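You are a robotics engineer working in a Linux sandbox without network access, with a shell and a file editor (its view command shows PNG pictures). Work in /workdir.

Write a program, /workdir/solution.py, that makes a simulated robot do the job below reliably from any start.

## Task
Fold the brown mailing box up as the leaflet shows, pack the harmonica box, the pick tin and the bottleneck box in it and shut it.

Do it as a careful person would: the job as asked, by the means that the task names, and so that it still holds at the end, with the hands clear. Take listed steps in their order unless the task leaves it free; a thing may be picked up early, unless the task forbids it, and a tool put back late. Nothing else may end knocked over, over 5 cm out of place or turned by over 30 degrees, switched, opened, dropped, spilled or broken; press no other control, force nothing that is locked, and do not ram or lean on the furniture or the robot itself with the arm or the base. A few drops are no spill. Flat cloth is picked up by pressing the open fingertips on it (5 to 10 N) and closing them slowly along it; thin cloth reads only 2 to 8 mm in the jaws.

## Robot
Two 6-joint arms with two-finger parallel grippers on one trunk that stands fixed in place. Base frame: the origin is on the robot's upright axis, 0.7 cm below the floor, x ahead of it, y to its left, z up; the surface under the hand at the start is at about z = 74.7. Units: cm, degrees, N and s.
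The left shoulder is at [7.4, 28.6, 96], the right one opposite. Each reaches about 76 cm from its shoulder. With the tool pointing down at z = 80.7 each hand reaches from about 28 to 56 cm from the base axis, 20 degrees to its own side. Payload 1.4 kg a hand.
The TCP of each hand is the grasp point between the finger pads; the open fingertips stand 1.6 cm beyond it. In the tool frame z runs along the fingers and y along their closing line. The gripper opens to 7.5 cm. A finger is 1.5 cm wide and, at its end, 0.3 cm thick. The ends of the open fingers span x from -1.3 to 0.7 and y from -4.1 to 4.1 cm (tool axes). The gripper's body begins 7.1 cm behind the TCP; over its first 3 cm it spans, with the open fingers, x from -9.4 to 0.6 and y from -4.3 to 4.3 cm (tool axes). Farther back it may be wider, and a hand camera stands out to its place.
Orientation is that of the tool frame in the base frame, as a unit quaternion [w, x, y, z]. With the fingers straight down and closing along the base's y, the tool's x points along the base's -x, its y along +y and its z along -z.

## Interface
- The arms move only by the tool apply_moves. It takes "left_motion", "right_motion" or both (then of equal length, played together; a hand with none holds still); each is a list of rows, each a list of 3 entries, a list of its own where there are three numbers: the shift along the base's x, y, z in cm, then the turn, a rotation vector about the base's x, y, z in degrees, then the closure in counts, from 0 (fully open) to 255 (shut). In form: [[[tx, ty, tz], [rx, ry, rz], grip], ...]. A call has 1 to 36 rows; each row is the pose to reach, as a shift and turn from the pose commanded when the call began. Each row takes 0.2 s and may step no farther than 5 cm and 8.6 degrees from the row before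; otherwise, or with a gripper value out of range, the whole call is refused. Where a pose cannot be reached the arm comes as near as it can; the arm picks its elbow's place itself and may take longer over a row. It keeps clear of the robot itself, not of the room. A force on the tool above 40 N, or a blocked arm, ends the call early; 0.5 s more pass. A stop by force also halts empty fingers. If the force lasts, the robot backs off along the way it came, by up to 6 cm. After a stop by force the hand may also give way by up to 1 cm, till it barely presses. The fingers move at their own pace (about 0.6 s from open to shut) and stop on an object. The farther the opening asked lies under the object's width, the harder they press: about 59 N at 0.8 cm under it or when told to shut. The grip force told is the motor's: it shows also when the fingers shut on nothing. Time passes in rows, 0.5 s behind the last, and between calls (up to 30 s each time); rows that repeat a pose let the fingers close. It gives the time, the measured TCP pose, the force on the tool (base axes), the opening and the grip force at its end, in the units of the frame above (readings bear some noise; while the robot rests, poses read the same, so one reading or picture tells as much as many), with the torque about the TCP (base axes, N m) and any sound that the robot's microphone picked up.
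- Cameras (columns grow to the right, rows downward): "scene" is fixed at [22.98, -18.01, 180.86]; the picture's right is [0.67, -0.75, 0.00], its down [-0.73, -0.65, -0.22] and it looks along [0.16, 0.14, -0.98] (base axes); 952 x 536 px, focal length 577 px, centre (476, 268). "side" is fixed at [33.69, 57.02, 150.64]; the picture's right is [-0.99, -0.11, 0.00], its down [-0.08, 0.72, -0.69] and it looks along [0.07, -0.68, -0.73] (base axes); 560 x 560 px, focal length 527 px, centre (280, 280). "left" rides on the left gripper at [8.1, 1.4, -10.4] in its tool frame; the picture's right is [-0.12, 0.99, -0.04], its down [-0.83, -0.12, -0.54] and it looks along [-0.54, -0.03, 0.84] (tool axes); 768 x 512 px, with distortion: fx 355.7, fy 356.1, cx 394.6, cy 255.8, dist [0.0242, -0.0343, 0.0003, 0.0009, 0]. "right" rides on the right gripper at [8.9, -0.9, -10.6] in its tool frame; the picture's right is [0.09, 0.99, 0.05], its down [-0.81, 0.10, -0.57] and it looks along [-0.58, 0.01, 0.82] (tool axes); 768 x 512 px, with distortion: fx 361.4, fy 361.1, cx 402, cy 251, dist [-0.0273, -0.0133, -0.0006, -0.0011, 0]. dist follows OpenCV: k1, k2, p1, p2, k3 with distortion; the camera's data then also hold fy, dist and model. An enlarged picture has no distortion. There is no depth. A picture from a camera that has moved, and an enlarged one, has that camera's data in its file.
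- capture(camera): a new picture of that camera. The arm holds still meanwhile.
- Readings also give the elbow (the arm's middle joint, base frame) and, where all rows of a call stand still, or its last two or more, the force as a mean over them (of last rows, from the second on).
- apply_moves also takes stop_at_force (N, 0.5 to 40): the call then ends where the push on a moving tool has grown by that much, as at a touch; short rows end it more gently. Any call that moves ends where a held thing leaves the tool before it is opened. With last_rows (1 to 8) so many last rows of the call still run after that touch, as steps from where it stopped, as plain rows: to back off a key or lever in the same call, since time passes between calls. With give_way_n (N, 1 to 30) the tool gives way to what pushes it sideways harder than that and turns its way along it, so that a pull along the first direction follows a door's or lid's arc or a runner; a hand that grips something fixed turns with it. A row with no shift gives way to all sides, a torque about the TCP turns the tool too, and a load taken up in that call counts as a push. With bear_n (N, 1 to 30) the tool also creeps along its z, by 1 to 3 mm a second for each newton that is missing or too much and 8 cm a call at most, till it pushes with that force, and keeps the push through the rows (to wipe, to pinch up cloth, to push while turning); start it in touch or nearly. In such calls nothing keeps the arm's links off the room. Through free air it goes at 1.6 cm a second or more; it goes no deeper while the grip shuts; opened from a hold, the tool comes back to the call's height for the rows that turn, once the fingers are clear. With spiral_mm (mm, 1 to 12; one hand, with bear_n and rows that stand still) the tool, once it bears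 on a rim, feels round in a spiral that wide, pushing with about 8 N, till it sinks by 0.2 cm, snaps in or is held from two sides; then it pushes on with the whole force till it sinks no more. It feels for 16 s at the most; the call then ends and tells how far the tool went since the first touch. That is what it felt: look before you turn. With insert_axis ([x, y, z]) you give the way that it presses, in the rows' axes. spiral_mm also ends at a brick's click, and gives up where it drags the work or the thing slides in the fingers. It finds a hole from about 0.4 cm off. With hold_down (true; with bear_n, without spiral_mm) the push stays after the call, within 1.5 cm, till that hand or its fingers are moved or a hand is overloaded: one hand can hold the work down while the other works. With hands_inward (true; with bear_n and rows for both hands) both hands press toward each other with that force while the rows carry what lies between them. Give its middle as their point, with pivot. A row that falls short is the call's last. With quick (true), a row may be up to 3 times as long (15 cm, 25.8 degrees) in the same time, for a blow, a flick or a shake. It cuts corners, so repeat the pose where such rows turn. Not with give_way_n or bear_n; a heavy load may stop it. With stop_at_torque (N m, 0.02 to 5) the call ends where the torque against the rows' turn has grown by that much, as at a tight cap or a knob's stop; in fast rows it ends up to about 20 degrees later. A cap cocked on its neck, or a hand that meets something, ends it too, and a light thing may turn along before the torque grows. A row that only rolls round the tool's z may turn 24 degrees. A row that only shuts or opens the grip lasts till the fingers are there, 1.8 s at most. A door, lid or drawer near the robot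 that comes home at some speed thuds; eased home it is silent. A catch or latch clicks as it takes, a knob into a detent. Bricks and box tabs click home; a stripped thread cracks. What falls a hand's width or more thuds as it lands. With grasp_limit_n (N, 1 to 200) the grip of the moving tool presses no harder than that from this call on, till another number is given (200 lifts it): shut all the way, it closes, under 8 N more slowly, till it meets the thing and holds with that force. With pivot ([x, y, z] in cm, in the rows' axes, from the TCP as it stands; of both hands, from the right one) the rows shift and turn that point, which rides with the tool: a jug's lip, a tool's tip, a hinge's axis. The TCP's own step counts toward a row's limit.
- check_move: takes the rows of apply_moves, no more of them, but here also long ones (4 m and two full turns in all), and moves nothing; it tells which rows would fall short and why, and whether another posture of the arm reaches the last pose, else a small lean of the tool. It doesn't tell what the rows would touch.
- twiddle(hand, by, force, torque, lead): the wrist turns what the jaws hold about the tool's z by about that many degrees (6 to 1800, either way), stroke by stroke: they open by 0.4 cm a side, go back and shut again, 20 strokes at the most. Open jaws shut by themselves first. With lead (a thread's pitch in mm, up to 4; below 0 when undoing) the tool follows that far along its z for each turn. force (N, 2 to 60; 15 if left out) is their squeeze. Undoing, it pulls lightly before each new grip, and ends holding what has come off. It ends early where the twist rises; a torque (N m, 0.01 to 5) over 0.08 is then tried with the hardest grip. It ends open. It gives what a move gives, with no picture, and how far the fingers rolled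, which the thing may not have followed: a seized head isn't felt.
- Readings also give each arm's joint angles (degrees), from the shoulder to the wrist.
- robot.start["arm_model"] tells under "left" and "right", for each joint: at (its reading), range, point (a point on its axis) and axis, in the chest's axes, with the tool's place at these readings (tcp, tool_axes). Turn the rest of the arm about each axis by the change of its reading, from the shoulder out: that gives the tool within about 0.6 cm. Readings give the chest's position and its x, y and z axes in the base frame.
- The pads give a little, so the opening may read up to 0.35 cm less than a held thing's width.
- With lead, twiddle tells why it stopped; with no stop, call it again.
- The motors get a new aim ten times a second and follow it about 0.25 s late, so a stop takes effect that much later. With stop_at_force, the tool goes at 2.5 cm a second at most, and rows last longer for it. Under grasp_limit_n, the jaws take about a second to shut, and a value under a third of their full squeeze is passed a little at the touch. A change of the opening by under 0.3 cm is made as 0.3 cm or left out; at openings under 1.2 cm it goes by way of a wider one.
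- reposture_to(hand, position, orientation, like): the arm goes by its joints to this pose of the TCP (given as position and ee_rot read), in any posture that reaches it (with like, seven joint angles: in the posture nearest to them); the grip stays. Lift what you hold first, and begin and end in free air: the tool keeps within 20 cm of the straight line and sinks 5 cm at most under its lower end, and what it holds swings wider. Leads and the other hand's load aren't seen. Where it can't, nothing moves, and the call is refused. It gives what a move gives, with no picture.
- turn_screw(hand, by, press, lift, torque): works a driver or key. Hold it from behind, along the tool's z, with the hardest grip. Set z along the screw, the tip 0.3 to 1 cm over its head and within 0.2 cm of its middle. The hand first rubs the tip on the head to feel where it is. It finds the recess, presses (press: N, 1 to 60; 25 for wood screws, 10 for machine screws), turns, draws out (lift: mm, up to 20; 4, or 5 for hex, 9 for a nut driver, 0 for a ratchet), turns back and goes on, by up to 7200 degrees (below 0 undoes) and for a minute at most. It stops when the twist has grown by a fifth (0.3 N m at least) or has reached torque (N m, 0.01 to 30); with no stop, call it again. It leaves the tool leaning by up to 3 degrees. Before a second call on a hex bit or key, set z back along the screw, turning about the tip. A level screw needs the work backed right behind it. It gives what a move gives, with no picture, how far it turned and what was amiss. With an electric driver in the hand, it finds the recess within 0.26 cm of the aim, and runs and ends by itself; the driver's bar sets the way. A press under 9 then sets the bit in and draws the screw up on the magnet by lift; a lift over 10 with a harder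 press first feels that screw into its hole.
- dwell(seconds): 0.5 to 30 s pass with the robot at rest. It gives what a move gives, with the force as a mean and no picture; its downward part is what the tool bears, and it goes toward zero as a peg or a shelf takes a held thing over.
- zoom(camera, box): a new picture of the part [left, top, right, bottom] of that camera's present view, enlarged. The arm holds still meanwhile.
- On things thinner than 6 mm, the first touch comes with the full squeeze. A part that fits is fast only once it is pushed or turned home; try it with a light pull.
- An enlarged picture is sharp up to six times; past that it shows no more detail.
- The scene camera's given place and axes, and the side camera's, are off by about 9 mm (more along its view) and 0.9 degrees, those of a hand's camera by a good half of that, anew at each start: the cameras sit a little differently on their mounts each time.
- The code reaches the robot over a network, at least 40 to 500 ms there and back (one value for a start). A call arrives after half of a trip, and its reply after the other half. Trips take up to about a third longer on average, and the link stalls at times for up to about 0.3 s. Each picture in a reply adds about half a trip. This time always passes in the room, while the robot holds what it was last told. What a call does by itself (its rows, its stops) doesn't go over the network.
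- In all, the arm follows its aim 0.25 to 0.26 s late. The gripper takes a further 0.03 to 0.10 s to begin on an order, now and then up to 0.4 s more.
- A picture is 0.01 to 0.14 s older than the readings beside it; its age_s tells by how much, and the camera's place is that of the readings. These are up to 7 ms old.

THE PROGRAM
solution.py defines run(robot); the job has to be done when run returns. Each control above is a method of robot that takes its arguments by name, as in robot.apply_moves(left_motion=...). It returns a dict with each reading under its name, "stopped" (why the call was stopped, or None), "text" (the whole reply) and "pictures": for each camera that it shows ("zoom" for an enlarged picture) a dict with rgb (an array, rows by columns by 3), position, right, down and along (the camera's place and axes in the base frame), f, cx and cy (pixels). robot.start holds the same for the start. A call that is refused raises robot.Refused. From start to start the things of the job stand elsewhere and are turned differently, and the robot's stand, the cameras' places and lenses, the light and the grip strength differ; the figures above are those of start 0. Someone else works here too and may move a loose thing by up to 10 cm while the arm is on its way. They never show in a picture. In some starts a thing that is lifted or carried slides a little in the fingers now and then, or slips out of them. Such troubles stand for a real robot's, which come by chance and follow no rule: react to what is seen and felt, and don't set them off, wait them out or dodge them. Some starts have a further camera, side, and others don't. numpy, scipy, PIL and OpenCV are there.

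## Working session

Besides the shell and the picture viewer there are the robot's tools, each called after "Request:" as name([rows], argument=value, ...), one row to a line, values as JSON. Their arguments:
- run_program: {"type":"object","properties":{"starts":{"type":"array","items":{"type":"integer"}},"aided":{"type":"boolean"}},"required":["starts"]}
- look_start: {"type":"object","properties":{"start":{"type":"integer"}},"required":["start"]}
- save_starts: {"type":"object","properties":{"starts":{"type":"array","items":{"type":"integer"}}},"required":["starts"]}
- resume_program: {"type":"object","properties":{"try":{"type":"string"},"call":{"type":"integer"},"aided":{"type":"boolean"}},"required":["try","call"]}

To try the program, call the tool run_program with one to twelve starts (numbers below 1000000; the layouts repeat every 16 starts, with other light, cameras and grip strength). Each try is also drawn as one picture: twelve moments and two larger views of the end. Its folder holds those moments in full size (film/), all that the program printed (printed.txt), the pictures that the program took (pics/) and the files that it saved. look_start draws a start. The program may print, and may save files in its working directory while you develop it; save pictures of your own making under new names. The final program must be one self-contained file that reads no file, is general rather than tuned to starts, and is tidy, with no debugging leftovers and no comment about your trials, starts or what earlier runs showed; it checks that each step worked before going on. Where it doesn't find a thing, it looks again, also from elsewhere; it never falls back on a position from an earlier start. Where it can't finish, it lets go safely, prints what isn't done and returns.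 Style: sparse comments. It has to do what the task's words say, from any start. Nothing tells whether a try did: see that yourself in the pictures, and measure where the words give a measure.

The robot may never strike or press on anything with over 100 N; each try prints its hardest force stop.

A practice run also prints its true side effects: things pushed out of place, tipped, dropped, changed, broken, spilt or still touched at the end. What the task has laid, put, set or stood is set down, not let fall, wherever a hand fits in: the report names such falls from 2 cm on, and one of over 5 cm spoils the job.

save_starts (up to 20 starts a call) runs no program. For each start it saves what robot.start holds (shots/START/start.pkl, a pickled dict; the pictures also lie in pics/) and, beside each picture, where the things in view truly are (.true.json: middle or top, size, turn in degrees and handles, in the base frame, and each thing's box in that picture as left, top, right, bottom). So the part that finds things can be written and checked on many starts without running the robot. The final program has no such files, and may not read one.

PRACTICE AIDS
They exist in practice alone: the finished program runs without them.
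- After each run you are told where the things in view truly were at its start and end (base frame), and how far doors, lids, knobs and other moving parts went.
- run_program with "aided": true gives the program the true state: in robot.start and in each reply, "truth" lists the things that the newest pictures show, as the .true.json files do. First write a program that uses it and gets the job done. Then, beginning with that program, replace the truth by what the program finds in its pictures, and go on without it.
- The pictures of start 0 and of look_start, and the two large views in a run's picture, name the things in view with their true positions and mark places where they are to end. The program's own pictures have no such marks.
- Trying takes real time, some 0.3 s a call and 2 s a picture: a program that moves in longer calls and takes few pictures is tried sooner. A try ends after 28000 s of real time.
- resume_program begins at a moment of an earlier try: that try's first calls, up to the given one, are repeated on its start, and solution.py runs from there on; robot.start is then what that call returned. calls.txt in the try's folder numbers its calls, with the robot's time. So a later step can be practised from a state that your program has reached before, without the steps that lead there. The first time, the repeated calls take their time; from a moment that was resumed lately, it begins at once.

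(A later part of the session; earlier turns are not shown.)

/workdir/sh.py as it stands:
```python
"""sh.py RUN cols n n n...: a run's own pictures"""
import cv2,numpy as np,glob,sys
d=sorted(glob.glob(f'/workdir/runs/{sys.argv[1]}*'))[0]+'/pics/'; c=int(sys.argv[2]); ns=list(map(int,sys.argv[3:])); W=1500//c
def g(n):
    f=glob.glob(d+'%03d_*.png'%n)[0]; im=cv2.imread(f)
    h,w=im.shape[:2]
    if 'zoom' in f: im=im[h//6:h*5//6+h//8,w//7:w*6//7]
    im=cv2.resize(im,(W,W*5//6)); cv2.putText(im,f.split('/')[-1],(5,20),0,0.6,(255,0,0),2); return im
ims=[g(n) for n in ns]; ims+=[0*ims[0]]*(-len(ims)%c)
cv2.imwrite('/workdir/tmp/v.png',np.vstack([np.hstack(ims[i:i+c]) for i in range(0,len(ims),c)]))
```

```bash
cd /workdir && cat src/devrig.py mk.py an; awk '$2>690 && $2<1010' runs/114_start9617/calls.txt | awk '{printf "%s:%d:%s ", $1,$2,substr($4,1,3)}'; echo; ls runs/114_start9617/pics | grep png | sed 's/.png//' | awk -F_ '$1>360 && $1<545' | tr '\n' ' '; cat runs/114_start9617/pics/614_zoom.json
```

```text
import pickle, time, base64, zlib
np.set_printoptions(suppress=True, precision=2, linewidth=220)
TR={'left side':'side-','right side':'side+','left front ear':'front ear-','right front ear':'front ear+','left back ear':'back ear-','right back ear':'back ear+','front wall':'front','wall top':'top','inner wall':'inner','back wall':'back','lid':'lid','left lid wing':'wing-','right lid wing':'wing+','lid flap':'flap'}
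AB={'side-':'S-','side+':'S+','front ear-':'FE-','front ear+':'FE+','back ear-':'BE-','back ear+':'BE+','front':'F','top':'T','inner':'I','back':'B','lid':'L','wing-':'W-','wing+':'W+','flap':'FL'}
def truebox(T):
    b=T['base']; B=Box(x=b['centre'][0],y=b['centre'][1],z=(b['centre'][2]+sum(b['foot_top_z']))/3-0.15,yaw=b['yaw'])
    for k,v in TR.items():
        if k in T: B[v]=T[k]['now']
    if b['tilt']>6 and B['back']>6:
        t=B['tip']=b['tilt']; B['x'],B['y'],_=B.at(0,-9.15*(1-cosd(t)),0); B['z']-=9.15*sind(t)
    return B
def draw(view,box,col=(0,255,0),im=None,r=20):
    if im is None: im=view.rgb[:,:,::-1].copy()
    k,P,*_=box.edges(view.p); UV=view.project(P)
    for kk,uv,ok in zip(k,UV,view.shows(UV)):
        if ok: cv2.circle(im,(int(uv[0]*16),int(uv[1]*16)),r,col if not EDGE_CREASE[kk] else (255,128,0),-1,cv2.LINE_AA,4)
    return im
SAVED=STAGE=UNTIL=None; NOSIDE=False; VERBOSE=()
STAGES=['survey','fold_sides','fold_ears','fold_front','fold_back','fold_wings','pack_all','shut_lid']
import io,traceback
Plain=Job
LAST=[0,0]; _weigh=Belief.weigh
def weigh(b,views,guesses,*a):
    LAST[:]=_weigh(b,views,guesses,*a),guesses; return LAST[0]
Belief.weigh=weigh
class Job(Plain):
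    verbose=False
    def __init__(self, robot):
        self.truth={}; self.n=0; self.shots=[]; self.t=0; self.tag=''; self.fresh=set(); self.chosen=''
        self.robot=robot
        if not SAVED: super().__init__(robot)
        else:
            class U(pickle.Unpickler):
                def persistent_load(s,k): return self if k=='self' else globals()[k]
            self.__dict__.update(min((U(io.BytesIO(zlib.decompress(base64.b64decode(s)))).load() for s in SAVED),key=lambda d:sum(norm((a.reading@pose(-TIP))[:3,3]-robot.start[a.name+'_position']) for a in d['arms'])+abs(d['t']-robot.start['t'])))
            for a in self.arms: a.error=self.belief.x[self.belief.part[a.name+' arm']]
        if NOSIDE is True or NOSIDE==2 and not SAVED and round(self.fixed['scene'].p0[0]*100)%2: self.fixed.pop('side',None)
        self.log('cameras',*self.fixed)
        self.note(robot.start)
    def mark(self,name):
        self.call('dwell',seconds=0.5)
        for v in self.fixed.values(): v.rgb=v.tones=v.free=None
        class P(pickle.Pickler):
            def persistent_id(s,o): return 'self' if o is self else o.__name__ if isinstance(o,type) and globals().get(o.__name__) is o and o.__module__==__name__ else None
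        f=io.BytesIO(); P(f).dump({k:v for k,v in self.__dict__.items() if k not in('robot','shots','views','reply')})
        open('mark_%s.txt'%name,'w').write(base64.b64encode(zlib.compress(f.getvalue())).decode())
        self.log('MARK',name,self.n,'t=%.0f'%self.t)
    def log(self,*a):
        with open('log.txt','a') as f: print(*a,file=f)
    def note(self,r):
        self.t=r.get('t',self.t); self.reply=r
        for t in r.get('truth') or []:
            k=t['name'].replace('brown mailing box','').strip() or 'base'; self.truth[k]=t; self.fresh.add(TR.get(k,k))
    def call(self,control,**kw):
        self.n+=1
        if control=='apply_moves': self.fresh=set()
        r=super().call(control,**kw); self.note(r)
        if control not in('zoom','capture','check_move'):
            extra=[l for l in r['text'].split('\n') if not re.match(r'(None|stops so|t:|left_|right_|chest|left joints|right joints)',l)]
            if extra: self.log('   !! [%d]'%self.n,self.tag,re.sub(r'\(the readings.*|out of reach, app.*?can:','',' / '.join(extra)))
        return r
    def play(self,arm,rows,options,*a):
        ok=super().play(arm,rows,options,*a); r=self.reply
        with open('moves.pkl','ab') as f: pickle.dump(dict(n=self.n,ok=ok,side=arm.side,sent=arm.sent,rows=rows,read=arm.reading,F=r[arm.name+'_contact_force'],Fm=arm.force,M=r[arm.name+'_moment'],tag=self.tag,w=arm.opening),f)
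        with open('long.txt','a') as f: print(self.state(),file=f)
        if self.tag.split(' ')[0] in VERBOSE and not self.__dict__.get('travelling'): self.snap()
        return ok
    def travel(self,*a,**k):
        self.travelling=True
        try: super().travel(*a,**k)
        finally: self.travelling=False
    def view(self,camera,*a):
        v=super().view(camera,*a); v.n,v.cam=self.n,camera; self.__dict__.setdefault('views',[]).append(v); del self.views[:-6]
        return v
    def keep(self,view,im=None):
        cv2.imwrite('v%04d.jpg'%view.n,view.rgb[:,:,::-1] if im is None else im,[1,85])
        self.shots.append(dict(n=view.n,cam=view.cam,tag=self.tag))
        pickle.dump(self.shots,open('shots.pkl','wb'))
    def packview(self,v):
        return dict(view={a:b for a,b in v.__dict__.items() if a not in('rgb','tones','free')},rgb=cv2.imencode('.jpg',v.rgb,[1,97,cv2.IMWRITE_JPEG_SAMPLING_FACTOR,0x111111])[1],free=cv2.imencode('.png',v.free)[1])
    def look(self,cameras,*a,**k):
        before=(self.belief.x.copy(),self.belief.C.copy())
        ok=super().look(cameras,*a,**k); vs=self.views[-len(cameras):]; s,guesses=LAST
        for v in vs: self.keep(v,draw(v,self.box))
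        pickle.dump(dict(views=[self.packview(v) for v in vs],before=before,truth=self.truth,fresh=self.fresh,a=[guesses],tag=self.tag,s=s),open('f%04d.pkl'%self.n,'wb'))
        if s<0.55 and len(cameras)>1 or s<0.55 and 'scene' in cameras: self.log('   [%d] %s %s %.2f'%(self.n,self.tag,'+'.join(c[:2] for c in cameras),s))
        return ok
    def spot(self,item,near,cameras):
        ok=super().spot(item,near,cameras); vs=self.views[-len(cameras):]; t=self.truth.get(item.name)
        for v in vs:
            im=v.rgb[:,:,::-1].copy()
            if ok: cv2.polylines(im,[cv2.convexHull(np.int32(v.project(moved(item.T,item.corners))))],True,(0,255,0),1)
            self.keep(v,im)
        pickle.dump(dict(views=[self.packview(v) for v in vs],near=near,item=item.name,truth=self.truth,x=self.belief.x),open('i%04d.pkl'%self.n,'wb'))
        self.log('   [%d] spot %s %s'%(self.n,item.name[:4],'+'.join(c[:2] for c in cameras)),'LOST' if not ok else item.place.round(1),*([] if not(ok and t) else ['err',(item.place-V(*t['centre'][:2],t['foot_top_z'][0])).round(1),'' if item.round else '%+.0f'%wrap(atand(item.T[1,0],item.T[0,0])-t['yaw'],180),'TILT%d'%t['tilt'] if t['tilt']>3 else '']))
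        return ok
    def snap(self,size=44,at=(0,3,3)):
        self.keep(self.view('side' if 'side' in self.fixed else 'scene',min((a.tip for a in self.arms if not a.holding and not (a.push==HOLD).all()),key=lambda p:norm(p-self.box.at(0,5,0))),30))
    def review(self,*a,**k):
        r=super().review(*a,**k); self.log(self.state(True)); return r
    def set_hands(self,o):
        if o.score<0.5: self.log('   set %s %.2f'%(self.tag,o.score),o.arm and o.arm.name)
        return super().set_hands(o)
    def recover(self):
        self.log('   MISHAP',self.tag,sys.exc_info()[1]); super().recover(); self.log(self.state(True))
    def state(self,review=False):
        b=self.box; f=lambda v,d:'['+' '.join('%.*f'%(d,x) for x in v)+']'
        T=truebox(self.truth) if 'base' in self.truth else b; key='was%d'%review
        was=self.__dict__.get(key,Box()); self.__dict__[key]=dict(T)
        d=[wrap(b[k]-T[k]) for k in STATE[:4]]; s=''
        if max(abs(wrap(T[k]-was[k])) for k in STATE)>1: s+='box %.1f %.1f %.0f '%(T['x'],T['y'],T['yaw'])+('tilt%d '%self.truth['base']['tilt'] if 'base' in self.truth and self.truth['base']['tilt'] else '')
        if (np.abs(d)>[.5,.5,.35,2]).any(): s+='ERR(%+.1f %+.1f %+.1f %+.0f) '%tuple(d)
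        wrong=lambda k: review and k in self.fresh and abs(b[k]-T[k])>5 and k not in('top','inner')
        s+=' '.join('%s=%.0f%s'%(AB[k],T[k],'(%.0f)'%b[k] if wrong(k) else '') for k in AB if abs(T[k]-was[k])>1.5 or wrong(k))
        if not review: s+=''.join(' | %s%s F%s w%.1f'%(a.name[0].upper(),f((inv(b.T)@a.pose)[:3,3],1),f(a.force@b.T[:3,:3],0),a.opening) for a in self.arms if a.tip[2]<b['z']+20 and not (a.push==HOLD).all())
        return '[%d] %s: %s'%(self.n,self.tag,s)
import sys
def tagged(name):
    def f(self,*a,**k):
        if name in STAGES and not (STAGES.index(STAGE) if STAGE else -1)<STAGES.index(name)<=(STAGES.index(UNTIL) if UNTIL else 9): return
        old=self.tag; self.tag=' '.join([name]+[AB.get(v,v) if isinstance(v,str) else v.name[:4] if isinstance(v,Item) else '%.0f,%.0f,%.0f'%(v['x'],v['y'],v['yaw']) for v in (a[0][-1:] if name=='carry' else a[:1]) if isinstance(v,(str,Item,Box))])
        try: r=getattr(Plain,name)(self,*a,**k)
        except Exception as e:
            if name in STAGES: self.log('TROUBLE',self.tag,repr(e),*([] if isinstance(e,Trouble) else traceback.format_exc().split('\n')[-7:-2]))
            raise
        if name in STAGES: self.mark(name)
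        self.tag=old; return r
    setattr(Job,name,f)
for _n in STAGES+'break_crease stand_up overbend carry fold_ear lift_front roll_front lift_back raise_back lay_lid shut pack draw press_front tuck change_hold'.split(): tagged(_n)
def why(g,st,box=None):
    box=box or g.box
    for arm in [a for a in g.arms if not a.holding and st.only in (None,a)]:
        P=box.T@st.poses; E=arm.ease(P)
        R=np.array([room(hand_at(arm,st.poses[:,i],s.opening),box.but(s.angles),s.floor,st.held) for i,s in enumerate(st.stages[:1]+st.stages)]).T+0.5
        C=np.array([g.clear_of_things(hand_at(arm,P[:,i],s.opening),st.held) for i,s in enumerate(st.stages[:1]+st.stages)]).T/1.5
        i=np.argmax(np.min([E,R,C],0).min(1))
        g.log('  why',arm.name,'x%.0f t%.0f'%(st.grips[i][0,3],atand(st.grips[i][0,2],st.grips[i][2,2])),'ease',E[i].round(1),'room',R[i].round(1),'things',C[i].round(1),'q',Posture(arm.side,P[i,np.argmin(E[i])]).q.round())
import sys,glob,os,re,py_compile
args=sys.argv[1:]; mark=None
if '-m' in args:
    i=args.index('-m'); mark=args[i+1]; del args[i:i+2]
final='final' in args
s=''.join(open(f'/workdir/src/{p}.py').read() for p in ['base','model','arm','view','belief','rig','plan','find','job','pack']+['devrig']*(not final))
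if mark:
    runs,name=mark.split(':'); ds=[sorted(glob.glob(f'/workdir/runs/{run}*'))[0] for run in runs.split(',')]
    s+='SAVED=%r\nSTAGE=%r\n'%([open(f'{d}/mark_{name}.txt').read() for d in ds],name)
    for d in ds: print(d,re.search(r'MARK %s (\d+)'%name,open(d+'/log.txt').read()).group(0))
for a in args*(not final): s+=open(a).read() if os.path.exists(a) else a+'\n'
open('/workdir/solution.py','w').write(s); py_compile.compile('/workdir/solution.py',doraise=True)
#!/bin/bash
for d in /workdir/runs/$1*; do echo "== ${d##*/}"; grep -h "MISHAP\|TROUBLE\|!!\|LOST\|TILT\|draw\|change_hold\|press_front\|shut:" $d/log.txt | grep -v "heard: click, click" | sed 's/the force on the tool passed its limit at//; s/; the commanded pose is now the measured one//; s/stopped in row/row/; s/^ *//' | cut -c1-${2:-110}; grep -ho "bc [A-Z+-]*:\|overbend [A-Z+-]*:\|stand_up [A-Z+-]*:\|\] [FB]E.:" $d/log.txt | sort | uniq -c | awk '$1>1' | tr -s ' ' | tr '\n' ';'; echo; done
323:690:app 324:691:zoo 325:691:zoo 326:691:cap 327:696:app 328:696:cap 329:698:app 330:701:app 331:703:app 332:705:app 333:707:app 334:708:app 335:709:app 336:710:app 337:710:zoo 338:710:zoo 339:711:cap 340:717:app 341:717:cap 342:718:app 343:722:app 344:724:app 345:729:app 346:731:app 347:732:app 348:732:zoo 349:732:zoo 350:733:cap 351:744:app 352:744:cap 353:745:app 354:747:app 355:750:app 356:752:app 357:754:app 358:756:app 359:757:app 360:758:app 361:759:app 362:760:zoo 363:760:zoo 364:760:cap 365:770:app 366:774:app 367:774:zoo 368:774:zoo 369:774:cap 370:779:app 371:780:app 372:780:zoo 373:781:zoo 374:781:cap 375:785:app 376:785:zoo 377:786:zoo 378:786:cap 379:794:app 380:794:cap 381:795:app 382:797:app 383:804:app 384:805:app 385:814:dwe 386:816:app 387:819:app 388:819:app 389:821:app 390:821:zoo 391:821:zoo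 392:822:cap 393:831:app 394:834:app 395:834:zoo 396:835:zoo 397:835:cap 398:840:app 399:841:app 400:841:zoo 401:842:zoo 402:842:cap 403:844:app 404:845:cap 405:846:app 406:847:app 407:848:app 408:850:app 409:853:app 410:853:zoo 411:854:zoo 412:854:cap 413:863:app 414:863:zoo 415:864:zoo 416:864:cap 417:870:app 418:871:zoo 419:871:zoo 420:871:cap 421:876:app 422:876:zoo 423:876:zoo 424:876:cap 425:884:app 426:884:cap 427:885:app 428:886:app 429:890:app 430:892:app 431:896:app 432:898:app 433:899:app 434:900:zoo 435:900:zoo 436:900:cap 437:910:app 438:911:cap 439:915:app 440:917:app 441:921:app 442:923:app 443:924:app 444:924:zoo 445:925:zoo 446:925:cap 447:941:app 448:941:cap 449:942:app 450:944:app 451:947:app 452:949:app 453:952:app 454:954:app 455:954:app 456:955:app 457:956:app 458:957:zoo 459:957:zoo 460:957:cap 461:970:app 462:974:app 463:974:zoo 464:974:zoo 465:974:cap 466:983:app 467:984:app 468:984:zoo 469:984:zoo 470:985:cap 471:989:app 472:989:zoo 473:990:zoo 474:990:cap 475:999:app 476:999:cap 477:1000:app 478:1002:app 
368_zoom 369_zoom 370_right 372_right 381_zoom 382_zoom 383_right 386_right 393_zoom 394_zoom 395_right 397_right 408_zoom 409_zoom 410_right 413_zoom 414_zoom 415_left 418_zoom 419_zoom 420_left 422_zoom 423_zoom 424_left 426_right 437_zoom 438_zoom 439_right 442_zoom 443_zoom 444_left 448_zoom 449_zoom 450_left 452_left 458_zoom 459_zoom 460_left 462_zoom 463_zoom 464_left 466_zoom 467_zoom 468_left 470_zoom 471_zoom 472_left 474_right 483_zoom 484_zoom 485_right 487_right 493_zoom 494_zoom 495_right 498_right 508_zoom 509_zoom 510_right 513_zoom 514_zoom 515_left 518_zoom 519_zoom 520_left 522_zoom 523_zoom 524_left 527_right 537_zoom 538_zoom 539_right 542_zoom 543_zoom 544_left {"position": [19.44, -20.63, 177.92], "right": [0.8758, -0.4826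, 0.0], "down": [-0.4688, -0.8509, -0.2371], "along": [0.1144, 0.2077, -0.9715], "f": 842.4, "cx": 299.4, "cy": 262.7, "age_s": 0.033}
```

```bash
cd /workdir && python3 sh.py 114_start9617 4 449 459 471 484 494 509 523 538 458 483 508 537
```

```text
(no output)
```

View /workdir/tmp/v.png

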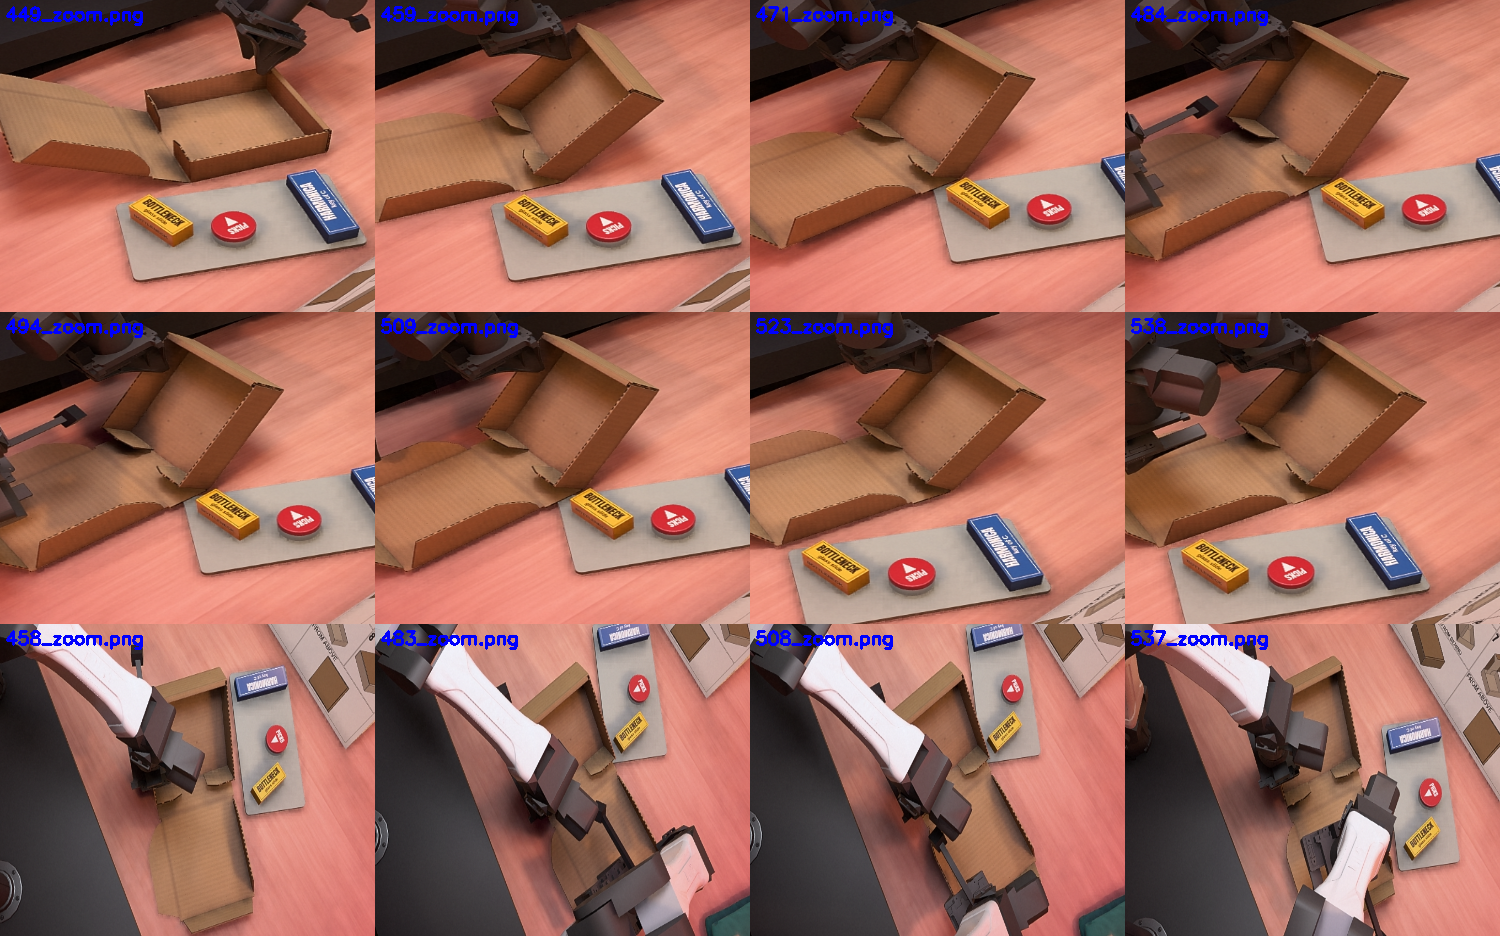

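```bash
cd /workdir && awk '$2>470' runs/114_start9619/calls.txt | awk '{printf "%s:%d:%s ", $1,$2,substr($4,1,3)}'; echo; ls runs/114_start9619/pics | grep png | sed 's/.png//' | awk -F_ '$1>255' | tr '\n' ' '; python3 mk.py "UNTIL='fold_wings'"
```

```text
221:472:app 222:481:dwe 223:483:app 224:485:app 225:486:app 226:486:zoo 227:486:zoo 228:486:cap 229:493:app 230:495:app 231:501:app 232:502:cap 233:503:app 234:504:app 235:506:app 236:510:app 237:518:dwe 238:522:app 239:523:app 240:525:app 241:525:zoo 242:525:zoo 243:525:cap 244:533:app 245:533:cap 246:534:app 247:536:app 248:537:app 249:541:app 250:542:app 251:543:app 252:544:zoo 253:544:zoo 254:544:cap 255:550:app 256:550:cap 257:556:app 258:559:app 259:560:app 260:561:app 261:564:app 262:566:app 263:567:app 264:568:app 265:569:app 266:570:app 267:572:app 268:573:app 269:574:app 270:576:app 271:577:app 272:578:app 273:580:app 274:582:app 275:585:app 276:587:app 277:589:app 278:591:app 279:592:app 280:593:app 281:594:app 282:594:zoo 283:595:zoo 284:595:cap 285:598:app 286:599:app 287:605:app 288:605:cap 289:606:app 290:608:app 291:610:app 292:613:app 293:622:dwe 294:626:app 295:626:zoo 296:626:zoo 297:626:cap 298:632:app 299:633:cap 300:634:app 301:635:app 302:642:app 303:650:dwe 304:656:app 305:657:app 306:658:app 307:658:zoo 308:658:zoo 309:659:cap 310:670:app 311:670:cap 312:671:app 313:678:app 314:687:dwe 315:692:app 316:693:app 317:694:app 318:695:zoo 319:695:zoo 320:695:cap 321:707:app 322:707:cap 323:708:app 324:715:app 325:724:dwe 326:729:app 327:730:app 328:731:app 329:732:zoo 330:732:zoo 331:732:cap 332:742:app 333:746:app 334:747:app 335:748:app 336:750:app 337:751:app 338:755:app 
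264_zoom 265_zoom 266_left 270_left 280_zoom 281_zoom 282_left 284_left 292_zoom 293_zoom 294_left 296_left 323_zoom 324_zoom 325_left 330_left 337_zoom 338_zoom 339_left 342_right 350_zoom 351_zoom 352_right 355_right 362_zoom 363_zoom 364_right 367_right 374_zoom 375_zoom 376_right 
```

Request:
run_program(starts=[9617,9619], aided=true)

```text
start 9617: the program ran to its end; ended at 1029 s after 494 calls; force stops 0; side effects: none; picture: runs/115_start9617/film.png
truly, at the start (base frame, cm): brown mailing box middle [27.0, 15.4, 73.3], turned 173.0 degrees; harmonica box middle [60.0, 7.0, 75.3], turned 164.0 degrees; brown mailing box inside top [27.0, 15.2, 73.5], turned 173.0 degrees; pick tin middle [57.8, -3.5, 75.2], turned -91.0 degrees; bottleneck box middle [52.2, -9.3, 75.6], turned 9.0 degrees; teal band t-shirt middle [32.1, -49.1, 76.3], its own corners (two of the hem, then the upper outer ends) [[24.3, -50.4, 73.3], [31.4, -48.8, 73.3], [38.2, -58.3, 73.3], [25.8, -42.1, 73.3]], the middle of its top edge [40.7, -50.3, 73.7], 20% lying open; brown mailing box front wall middle [28.5, 27.0, 73.3], turned to -0.0 degrees (shut 90.0, open 0.0); brown mailing box wall top middle [28.9, 29.9, 73.3], turned to -0.0 degrees (shut 90.0, open 0.0); brown mailing box left front ear middle [39.6, 25.6, 73.3], turned to -0.0 degrees (shut 90.0, open 0.0); brown mailing box inner wall middle [29.3, 32.7, 73.3], turned to 0.0 degrees (shut 90.0, open 0.0); brown mailing box left side middle [38.2, 13.9, 73.3], turned to 0.0 degrees (shut 90.0, open 0.0); brown mailing box right front ear middle [17.4, 28.4, 73.3], turned to -0.0 degrees (shut 90.0, open 0.0); brown mailing box right side middle [15.9, 16.8, 73.3], turned to 0.0 degrees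 (shut 90.0, open 0.0); brown mailing box back wall middle [25.6, 3.7, 73.3], turned to -0.0 degrees (shut 90.0, open 0.0); folded teal t-shirt middle [59.8, -53.5, 76.1]; brown mailing box left back ear middle [36.7, 2.4, 73.3], turned to 0.0 degrees (shut 90.0, open 0.0)
truly, at the end (base frame, cm): brown mailing box middle [36.8, 3.2, 73.3], turned -178.0 degrees; harmonica box middle [60.1, 6.9, 75.3], turned 165.0 degrees; brown mailing box inside top [36.8, 3.1, 73.5], turned -178.0 degrees; pick tin middle [58.0, -3.7, 75.2], turned -90.0 degrees; bottleneck box middle [52.5, -9.5, 75.6], turned 10.0 degrees; teal band t-shirt middle [32.1, -49.1, 76.3], its own corners (two of the hem, then the upper outer ends) [[24.3, -50.4, 73.3], [31.4, -48.8, 73.3], [38.2, -58.3, 73.3], [25.8, -42.1, 73.3]], the middle of its top edge [40.7, -50.3, 73.7], 20% lying open; brown mailing box lid flap middle [37.9, -24.6, 87.8], turned to 55.0 degrees (shut 90.0, open 0.0); brown mailing box right lid wing middle [29.5, -16.9, 82.8], turned to 92.2 degrees (shut 90.0, open 0.0)
truly, parts that move: brown mailing box front wall turns from 90 (shut) to 0 (open) degrees: -0 at the start, -0 to 93.2 on the way, 89.5 at the end; brown mailing box wall top turns from 90 (shut) to 0 (open) degrees: -0 at the start, -0 to 97.4 on the way, 80 at the end; brown mailing box left front ear turns from 90 (shut) to 0 (open) degrees: -0 at the start, -22.4 to 131.4 on the way, 89.6 at the end; brown mailing box inner wall turns from 90 (shut) to 0 (open) degrees: 0 at the start, 0 to 108.8 on the way, 99.1 at the end; brown mailing box left side turns from 90 (shut) to 0 (open) degrees: 0 at the start, 0 to 144.2 on the way, 88.7 at the end; brown mailing box right front ear turns from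 90 (shut) to 0 (open) degrees: -0 at the start, -10.7 to 130.8 on the way, 89.6 at the end; brown mailing box right side turns from 90 (shut) to 0 (open) degrees: 0 at the start, 0 to 139.7 on the way, 89.1 at the end; brown mailing box back wall turns from 90 (shut) to 0 (open) degrees: -0 at the start, -2.4 to 88.3 on the way, 34.2 at the end

start 9619: the program ran to its end; ended at 1251 s after 563 calls; force stops 0; side effects: wj order board was pushed out of place; picture: runs/115_start9619/film.png
truly, at the start (base frame, cm): brown mailing box middle [27.4, 21.3, 73.4], turned -179.0 degrees; harmonica box middle [50.4, -8.1, 75.3], turned 7.0 degrees; brown mailing box inside top [27.4, 21.1, 73.6], turned -179.0 degrees; pick tin middle [50.8, 0.4, 75.4], turned 170.0 degrees; bottleneck box middle [52.4, 7.9, 75.6], turned 130.0 degrees; teal band t-shirt middle [27.7, -44.7, 76.4], its own corners (two of the hem, then the upper outer ends) [[19.8, -45.3, 73.4], [27.0, -44.3, 73.4], [32.8, -54.4, 73.4], [22.0, -37.1, 73.4]], the middle of its top edge [36.1, -46.7, 73.8], 20% lying open; brown mailing box left side middle [38.6, 21.4, 73.4], turned to 0.0 degrees (shut 90.0, open 0.0); brown mailing box front wall middle [27.2, 33.0, 73.4], turned to -0.0 degrees (shut 90.0, open 0.0); brown mailing box left front ear middle [38.4, 33.2, 73.4], turned to -0.0 degrees (shut 90.0, open 0.0); brown mailing box wall top middle [27.2, 35.9, 73.4], turned to -0.0 degrees (shut 90.0, open 0.0); folded teal t-shirt middle [53.8, -47.1, 76.2]; brown mailing box inner wall middle [27.1, 38.7, 73.4], turned to 0.0 degrees (shut 90.0, open 0.0); brown mailing box back wall middle [27.5, 9.5, 73.4], turned to -0.0 degrees (shut 90.0, open 0.0); brown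 mailing box right side middle [16.1, 21.1, 73.4], turned to 0.0 degrees (shut 90.0, open 0.0); folded teal t-shirt middle [53.6, -46.3, 74.2]; brown mailing box left back ear middle [38.7, 9.7, 73.4], turned to 0.0 degrees (shut 90.0, open 0.0)
truly, at the end (base frame, cm): brown mailing box middle [35.6, -9.6, 73.4], turned 2.0 degrees; harmonica box middle [73.2, -29.6, 75.3], turned 74.0 degrees; brown mailing box inside top [35.5, -9.4, 73.6], turned 2.0 degrees; pick tin middle [65.6, -25.9, 75.4], turned -123.0 degrees; bottleneck box middle [59.4, -21.5, 75.6], turned -163.0 degrees; teal band t-shirt middle [27.7, -44.7, 76.4], its own corners (two of the hem, then the upper outer ends) [[19.8, -45.3, 73.4], [27.0, -44.3, 73.4], [32.8, -54.4, 73.4], [22.0, -37.1, 73.4]], the middle of its top edge [36.1, -46.7, 73.8], 20% lying open; brown mailing box lid flap middle [34.5, 19.0, 86.9], turned to 54.8 degrees (shut 90.0, open 0.0); folded teal t-shirt middle [53.8, -47.1, 76.2]; brown mailing box left front ear middle [30.1, -18.6, 76.0], turned to 89.6 degrees (shut 90.0, open 0.0); folded teal t-shirt middle [53.6, -46.3, 74.2]
truly, parts that move: brown mailing box left side turns from 90 (shut) to 0 (open) degrees: 0 at the start, 0 to 140.9 on the way, 88.9 at the end; brown mailing box front wall turns from 90 (shut) to 0 (open) degrees: -0 at the start, -0 to 93.8 on the way, 89.5 at the end; brown mailing box left front ear turns from 90 (shut) to 0 (open) degrees: -0 at the start, -13 to 131.4 on the way, 89.6 at the end; brown mailing box wall top turns from 90 (shut) to 0 (open) degrees: -0 at the start, -0 to 97.2 on the way, 80.3 at the end; brown mailing box inner wall turns from 90 (shut) to 0 (open) degrees: 0 at the start, 0 to 106.9 on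 the way, 98.8 at the end; brown mailing box back wall turns from 90 (shut) to 0 (open) degrees: -0 at the start, -2.5 to 50.4 on the way, 31.2 at the end; brown mailing box right side turns from 90 (shut) to 0 (open) degrees: 0 at the start, 0 to 137.3 on the way, 89 at the end; brown mailing box left back ear turns from 90 (shut) to 0 (open) degrees: 0 at the start, -13 to 151.6 on the way, 89.1 at the end
```

```bash
cd /workdir; for s in 9619 9617; do echo == $s; sed -n '/MARK fold_ears/,$p' runs/115_start$s/log.txt | cut -c1-150; done
```

```text
== 9619
MARK fold_ears 231 t=500
[246] lift_front: S-=81 F=23
[257] carry 34,12,-192: box 35.0 12.1 168 ERR(-0.6 -0.0 +0.1 -0) FE+=75 F=21
   !! [281] roll_front heard: click, click
[288] roll_front: ERR(-0.5 -0.1 +0.0 -0) S-=89 S+=89 FE-=90 FE+=90 F=90 T=81 I=98
MARK fold_front 289 t=608
[301] lift_back: ERR(-0.5 +0.0 -0.0 +0) B=19
[313] raise_back: ERR(-0.6 -0.3 +0.0 -1) 
MARK fold_back 314 t=675
[319] lay_lid: box 34.7 11.4 168 tilt45 ERR(-0.6 -0.3 +0.0 -1) B=46
[330] break_crease FL: ERR(-0.6 -0.3 +0.0 -1) FL=16
[343] stand_up FL: ERR(-0.7 -0.3 +0.0 -1) FL=55
[348] lay_lid: box 34.8 11.5 167 ERR(-0.7 -0.3 +0.0 -0) B=34
[352] carry 34,23,-193: box 34.8 23.2 168 ERR(-0.6 -0.3 +0.0 -0) 
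[356] lay_lid: box 34.5 22.6 169 tilt45 ERR(-0.6 -0.4 +0.0 -1) B=45
[368] break_crease W-: ERR(-0.5 -0.5 +0.0 -1) W-=17
[382] stand_up W-: ERR(-0.6 -0.4 +0.0 -1) W-=65
   set overbend W- 0.26 right
   !! [392] overbend W- right hand  row 2 (row 2: the arm would meet the other arm; short by 2.2 cm and 0.0 degrees)
[395] overbend W-: ERR(-0.6 -0.4 +0.0 -1) W-=92
[400] lay_lid: box 34.2 22.6 168 ERR(-0.6 -0.4 +0.0 -1) B=24
[404] carry 48,37,-213: box 48.8 37.6 148 tilt1 ERR(-0.5 -0.5 -0.1 -0) 
[408] lay_lid: box 47.8 36.7 148 tilt43 ERR(-0.4 -0.6 -0.0 -1) B=44
[412] lay_lid: box 48.3 36.5 147 ERR(-0.5 -0.5 -0.1 -0) B=31
[416] carry 43,36,-203: box 44.1 36.7 157 tilt1 
[420] lay_lid: box 43.1 35.9 156 tilt44 ERR(-0.5 -0.5 +0.0 -1) B=44
[424] lay_lid: box 43.2 35.8 156 ERR(-0.5 -0.5 -0.1 -0) B=31
[429] change_hold: ERR(-0.5 -0.5 +0.0 -0) 
[441] carry 39,-22,-334: box 33.7 3.2 16 ERR(-0.8 -0.5 +0.0 -0) 
[457] carry 39,-22,-334: box 39.1 -21.0 27 ERR(-1.0 -0.4 +0.0 -1) L=-2
[467] lay_lid: box 38.3 -19.9 26 tilt44 ERR(-1.1 -0.5 +0.0 -1) B=44
[471] lay_lid: box 38.2 -19.7 26 ERR(-1.0 -0.5 -0.0 -1) B=31
[475] carry 35,-14,-345: box 36.5 -14.3 16 ERR(-1.0 -0.5 +0.0 -1) 
[479] lay_lid: box 36.1 -13.4 15 tilt45 ERR(-1.0 -0.4 +0.1 -1) B=45
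[490] break_crease W+: ERR(-1.0 -0.4 +0.1 -1) W+=7
[501] break_crease W+: ERR(-1.0 -0.4 +0.0 -0) W+=21
[516] stand_up W+: ERR(-1.0 -0.5 +0.0 -1) W+=65
[521] lay_lid: box 36.0 -13.5 14 tilt1 ERR(-0.9 -0.5 -0.1 -0) B=32
[526] carry 33,-20,-357: box 33.9 -19.5 4 ERR(-1.1 -0.4 +0.0 -0) 
[530] lay_lid: box 33.7 -18.5 3 tilt45 ERR(-1.2 -0.4 +0.1 -1) B=45
[544] overbend W+: ERR(-1.1 -0.4 +0.1 -1) W+=94
[549] lay_lid: box 33.6 -18.4 3 ERR(-1.0 -0.5 -0.1 -1) B=32
[553] carry 35,-10,-358: box 35.5 -9.6 2 tilt1 ERR(-0.9 -0.4 -0.1 -0) 
[558] fold_wings: ERR(-1.0 -0.4 +0.0 -0) 
MARK fold_wings 559 t=1244
== 9617
MARK fold_ears 235 t=508
[250] lift_front: ERR(-1.0 +0.6 +0.3 +1) S-=82 F=26
   !! [273] roll_front heard: click, click
[280] roll_front: ERR(-1.0 +0.5 +0.2 +1) S-=89 S+=89 FE-=90 FE+=90 F=90 T=80 I=99
MARK fold_front 281 t=596
[294] lift_back: ERR(-1.0 +0.6 +0.2 +1) B=21
[298] carry 36,8,166: box 37.1 7.2 165 ERR(-1.0 +0.6 +0.2 +1) 
[309] raise_back: ERR(-1.0 +0.5 +0.1 +1) B=38
MARK fold_back 310 t=670
[315] lay_lid: box 37.2 7.2 165 tilt47 ERR(-1.1 +0.6 +0.2 +1) B=47
[326] break_crease FL: ERR(-0.9 +0.5 +0.1 +1) FL=17
[339] stand_up FL: ERR(-1.0 +0.6 +0.1 +0) FL=55
[350] break_crease W-: ERR(-1.0 +0.6 +0.0 +1) W-=14
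[364] stand_up W-: ERR(-1.0 +0.5 +0.2 +0) W-=65
[369] lay_lid: box 37.0 7.7 164 tilt1 ERR(-1.1 +0.6 +0.0 +1) B=35
[374] carry 40,8,165: box 41.2 7.5 165 ERR(-1.1 +0.6 +0.1 +1) 
[378] lay_lid: box 41.2 7.4 164 tilt47 ERR(-1.0 +0.6 +0.2 +1) B=47
[392] overbend W-: ERR(-1.0 +0.6 +0.2 +1) W-=96
[397] lay_lid: box 41.2 7.2 164 ERR(-1.1 +0.8 +0.0 +1) B=34
[403] carry 34,-4,185: box 35.9 -4.6 -175 tilt3 ERR(-0.9 +0.8 -0.4 +0) 
[407] lay_lid: box 36.1 -5.0 -177 tilt47 ERR(-0.9 +0.6 +0.1 +1) B=47
[411] lay_lid: box 36.4 -5.5 -177 tilt1 ERR(-1.0 +0.7 -0.1 +0) B=34
[416] change_hold: ERR(-0.9 +0.6 +0.1 +1) 
[428] carry 28,4,203: box 28.6 3.2 -158 ERR(-1.0 +0.5 +0.1 +1) 
[437] lay_lid: box 28.7 3.1 -158 tilt47 ERR(-1.0 +0.5 -0.0 +1) B=48
[448] break_crease W+: ERR(-1.0 +0.5 +0.1 +1) W+=16
[462] stand_up W+: ERR(-1.0 +0.4 +0.3 +1) W+=65
[475] overbend W+: ERR(-1.0 +0.4 +0.2 +1) W+=92
[480] lay_lid: box 29.0 3.2 -158 ERR(-1.0 +0.5 +0.1 +1) B=34
[484] carry 36,4,183: box 36.8 3.2 -178 ERR(-1.0 +0.7 +0.1 +1) 
[489] fold_wings: ERR(-1.0 +0.6 +0.2 +1) 
MARK fold_wings 490 t=1021
```

```bash
cd /workdir && python3 sh.py 114_start9619 4 323 324 337 338 339 342 350 351 352 362 363 375
```

```text
(no output)
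```

View /workdir/tmp/v.png

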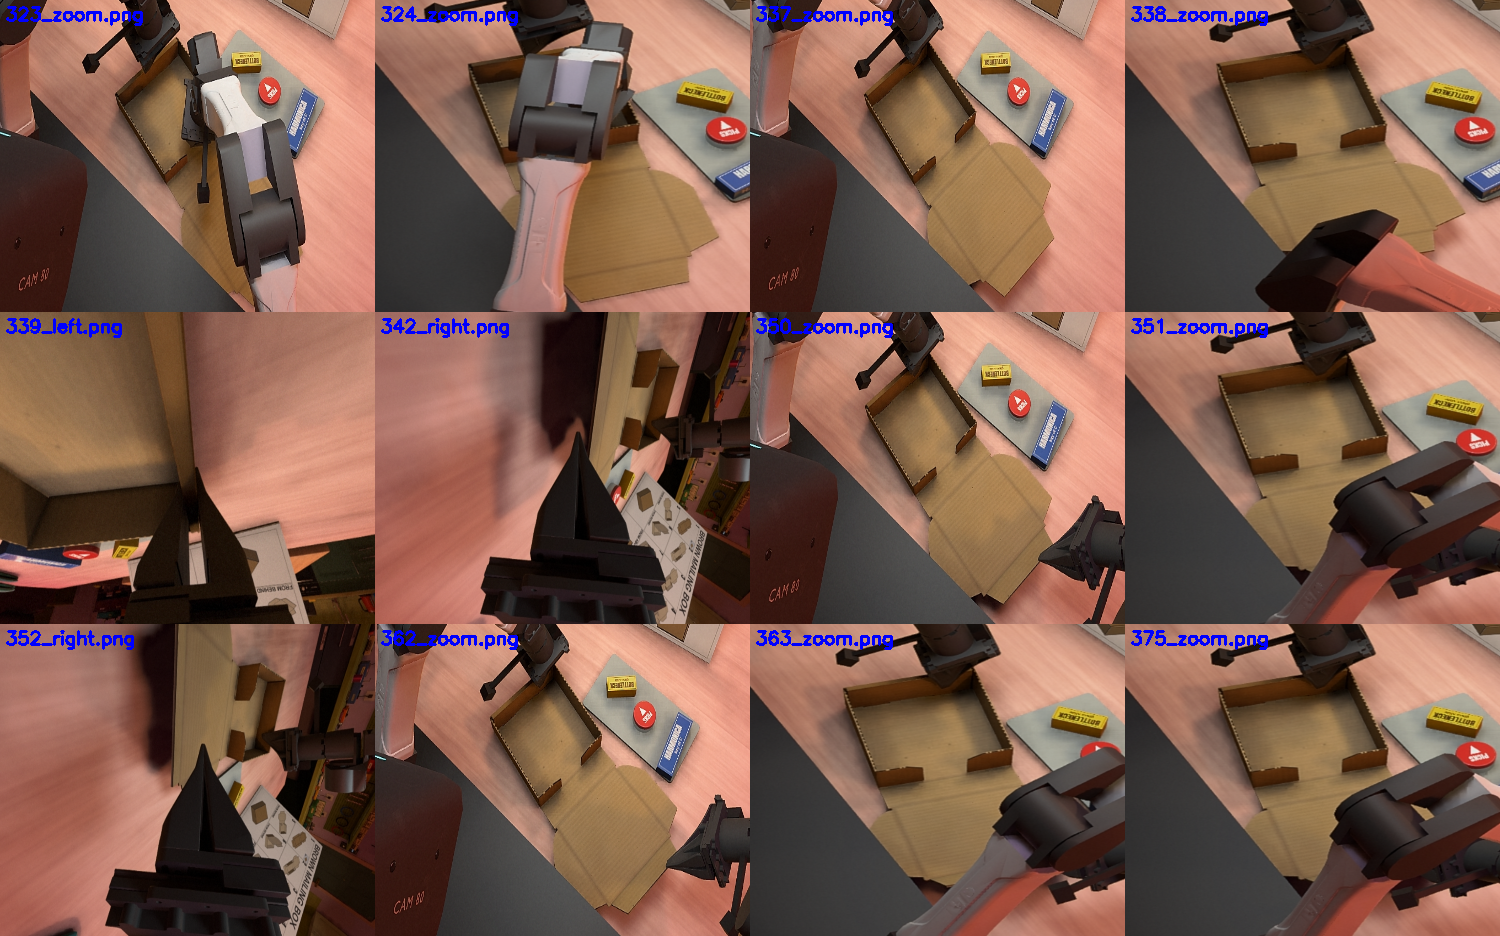

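```bash
cd /workdir && ls *.py; cat py; sed -n 1,128p src/devlib.py | cut -c1-220 | head -60; grep -n "raise_back\|carry 39" runs/115_start9619/long.txt | cut -c1-170; ls runs/115_start9619/f03[01]* runs/115_start9619/f04[2-6]*
```

```text
at.py
cold.py
dev.py
dry.py
e.py
e1.py
e2.py
e3.py
e4.py
e5.py
e6.py
e7.py
e8.py
e9.py
e_.py
ed.py
ends.py
fmap.py
lint.py
mk.py
mv.py
pics.py
pk.py
probe.py
refit.py
sh.py
solution.py
t1.py
t10.py
t11.py
t12.py
t13.py
t14.py
t15.py
t16.py
t17.py
t18.py
t19.py
t2.py
t20.py
t21.py
t22.py
t23.py
t24.py
t25.py
t26.py
t27.py
t28.py
t29.py
t3.py
t30.py
t31.py
t32.py
t4.py
t5.py
t6.py
t7.py
t8.py
t9.py
tools.py
u.py
#!/bin/bash
cd /workdir; OMP_NUM_THREADS=1 OPENBLAS_NUM_THREADS=1 PYTHONPATH=/workdir:$PYTHONPATH python3 "$@"
import numpy as np, cv2, pickle, time, json, re
from scipy.spatial.transform import Rotation as Rot

EX, EY, EZ = np.eye(3)
TIP = np.array([-0.25, 0.0, 1.6])
def V(*a): return np.array(a, float)
def unit(v): return np.asarray(v, float) / np.linalg.norm(v)
def rot(axis, deg): return Rot.from_rotvec(unit(axis) * np.radians(deg)).as_matrix()
def rotvec(R): return np.degrees(Rot.from_matrix(R).as_rotvec())
def from_rotvec(v): return Rot.from_rotvec(np.radians(v)).as_matrix()
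def quat(q): return Rot.from_quat([q[1], q[2], q[3], q[0]]).as_matrix()
def sind(a): return np.sin(np.radians(a))
def cosd(a): return np.cos(np.radians(a))
def frame(z, x):
    z = unit(z); x = unit(np.asarray(x, float) - z * np.dot(x, z))
    return np.column_stack([x, np.cross(z, x), z])

def joints(side, tcp, R):
    w = tcp - R @ V(4.4, 0, 16.67) - V(6, 30 * side, 96)
    head = np.arctan2(w[1], w[0])
    r = V(np.cos(head), np.sin(head), 0); n = np.cross(EZ, r)
    z = R[:, 2]
    d = unit(z - n * (z @ n))
    k = w - 7.4 * d - 2 * r
    kr, kz = k @ r, k[2]
    L = np.hypot(kr, kz)
    c = np.clip((L * L - 26.4 ** 2 - 25.23 ** 2) / (2 * 26.4 * 25.23), -1, 1)
    e = np.arccos(c)
    q2 = np.degrees(np.arctan2(kr, kz) - np.arctan2(25.23 * np.sin(e), 26.4 + 25.23 * c))
    q3 = np.degrees(e) + 13.76
    q4 = np.degrees(np.arctan2(d @ r, d[2])) % 360 - q2 - q3
    q5 = np.degrees(np.arcsin(z @ n))
    x0 = np.cross(n, d)
    q6 = np.degrees(np.arctan2(np.cross(x0, R[:, 0]) @ z, x0 @ R[:, 0]))
    return V(np.degrees(head), q2, q3, q4, q5, q6), L

class Arm:
    def __init__(s, name, r):
        s.name = name; s.side = 1 if name == 'left' else -1
        s.read(r); s.cp, s.cR = s.p.copy(), s.R.copy()
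        s.grip = int(np.clip(round(255 * (1 - s.width / 7.5)), 0, 255))
    def read(s, r):
        n = s.name
        s.p = V(*r[n + '_position']); s.R = quat(r[n + '_ee_rot']); s.F = V(*r[n + '_contact_force'])
        s.width = r[n + '_grip_width']; s.q = r[n + '_joint angles']
    @property
    def tip(s): return s.p + s.R @ TIP
    @property
    def ctip(s): return s.cp + s.cR @ TIP

class Rig:
    def __init__(s, robot):
        s.robot = robot; s.L = Arm('left', robot.start); s.R = Arm('right', robot.start)
        s.truth = {}; s.n = 0; s.shots = []; s.take(robot.start); s.scene = robot.start['pictures'].get('scene')
    def take(s, r):
        if 'left_position' in r: s.L.read(r); s.R.read(r); s.t = r['t']
        for t in r.get('truth') or []: s.truth[t['name'].replace('brown mailing box', '').strip() or 'base'] = t
        for k in r:
            if 'sound' in k or 'heard' in k: print('   SOUND', k, r[k])
        s.last = r
189:[302] raise_back: ERR(-0.5 +0.0 -0.0 +0)  | L[-2.4 -8.8 1.8] F[0 1 0] w0.9 | R[-1.1 37.1 8.0] F[-1 1 2] w0.0
190:[304] raise_back: ERR(-0.7 -0.2 -0.1 +0)  | L[-2.4 -8.8 1.8] F[-0 1 2] w0.9 | R[-0.9 36.9 7.9] F[0 -3 2] w0.0
191:[305] raise_back: ERR(-0.7 -0.2 -0.1 -1)  | L[-2.4 -8.8 1.8] F[0 -0 0] w0.9 | R[-0.9 36.9 7.7] F[2 -2 -0] w0.0
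192:[306] raise_back: ERR(-0.8 -0.4 -0.1 -1) L=11 | L[-2.4 -8.9 1.8] F[1 1 1] w0.9
193:[308] raise_back: ERR(-0.7 -0.4 -0.0 -1) L=-0 | L[-2.4 -8.9 1.8] F[1 0 2] w0.9 | R[-0.0 31.8 10.8] F[-3 -1 0] w0.0
194:[309] raise_back: ERR(-0.7 -0.4 -0.0 -1)  | L[-2.4 -8.9 1.8] F[-0 1 -0] w0.9 | R[0.0 31.8 10.8] F[-1 -0 0] w0.0
195:[310] raise_back: ERR(-0.7 -0.4 -0.0 -1)  | L[-2.4 -8.9 1.8] F[0 -0 1] w0.9 | R[-0.8 33.7 12.6] F[2 -1 -1] w0.0
254:[430] carry 39,-22,-334: ERR(-0.5 -0.5 +0.0 -0)  | L[8.8 2.6 7.4] F[0 1 2] w3.2
255:[432] carry 39,-22,-334:  | L[8.7 2.6 1.9] F[0 -1 1] w3.2
256:[433] carry 39,-22,-334:  | L[8.7 2.6 1.9] F[-2 -1 0] w0.2
257:[434] carry 39,-22,-334: box 41.2 24.3 37 tilt1 ERR(+1.5 +11.0 -0.0 +119)  | L[-5.0 2.7 1.8] F[-2 -2 1] w0.2
258:[435] carry 39,-22,-334: box 33.4 4.5 16 tilt2 ERR(+9.3 +30.8 -0.4 +140)  | L[-8.7 25.5 2.3] F[9 -3 3] w0.2
259:[436] carry 39,-22,-334: box 33.7 3.2 16 tilt2 ERR(+9.0 +32.1 -0.4 +140)  | L[-9.5 26.6 2.3] F[10 -4 4] w0.2
260:[437] carry 39,-22,-334: ERR(-1.0 -0.9 +0.0 -0)  | L[8.7 1.7 1.9] F[0 2 1] w4.5
261:[438] carry 39,-22,-334: ERR(-1.0 -0.9 +0.0 -0)  | L[9.0 1.5 6.6] F[4 -5 -2] w4.5
262:[442] carry 39,-22,-334: ERR(-0.8 -0.5 +0.0 -0) L=-2
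263:[443] carry 39,-22,-334: ERR(-0.8 -0.5 +0.0 -0)  | R[2.6 -8.7 7.1] F[-7 -2 -0] w3.0
264:[446] carry 39,-22,-334: ERR(-0.8 -0.5 +0.0 -0)  | R[2.7 -8.7 7.4] F[-3 -1 -1] w3.0
265:[447] carry 39,-22,-334: ERR(-0.8 -0.5 +0.0 -0)  | R[2.7 -8.7 7.3] F[1 0 -0] w3.0
266:[448] carry 39,-22,-334: ERR(-0.8 -0.5 +0.0 -0)  | R[2.7 -8.6 2.0] F[-2 -0 1] w3.0
267:[449] carry 39,-22,-334: ERR(-0.7 -0.7 +0.0 -0)  | R[2.7 -8.7 2.1] F[-1 -0 0] w0.9
268:[450] carry 39,-22,-334: box 37.7 -20.5 27 tilt4 ERR(-4.8 +23.2 -0.8 -11)  | R[1.5 -32.4 2.4] F[-0 1 1] w0.9
269:[451] carry 39,-22,-334: ERR(-4.8 +23.3 -1.3 -11)  | R[1.7 -32.5 2.6] F[-10 6 4] w0.9
270:[452] carry 39,-22,-334: box 39.2 -21.1 27 tilt7 ERR(-6.3 +23.8 -0.3 -11)  | R[3.0 -33.4 2.5] F[-8 3 4] w0.9
271:[453] carry 39,-22,-334: box 39.1 -21.0 27 ERR(-0.4 -0.7 +0.0 -1)  | R[4.7 -10.0 1.8] F[-2 2 1] w4.5
272:[454] carry 39,-22,-334: ERR(-0.4 -0.7 +0.0 -1)  | R[4.8 -10.4 6.3] F[-5 1 -1] w4.5
runs/115_start9619/f0301.pkl
runs/115_start9619/f0303.pkl
runs/115_start9619/f0313.pkl
runs/115_start9619/f0319.pkl
runs/115_start9619/f0420.pkl
runs/115_start9619/f0424.pkl
runs/115_start9619/f0429.pkl
runs/115_start9619/f0431.pkl
runs/115_start9619/f0441.pkl
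runs/115_start9619/f0445.pkl
runs/115_start9619/f0457.pkl
runs/115_start9619/f0459.pkl
runs/115_start9619/f0467.pkl
```

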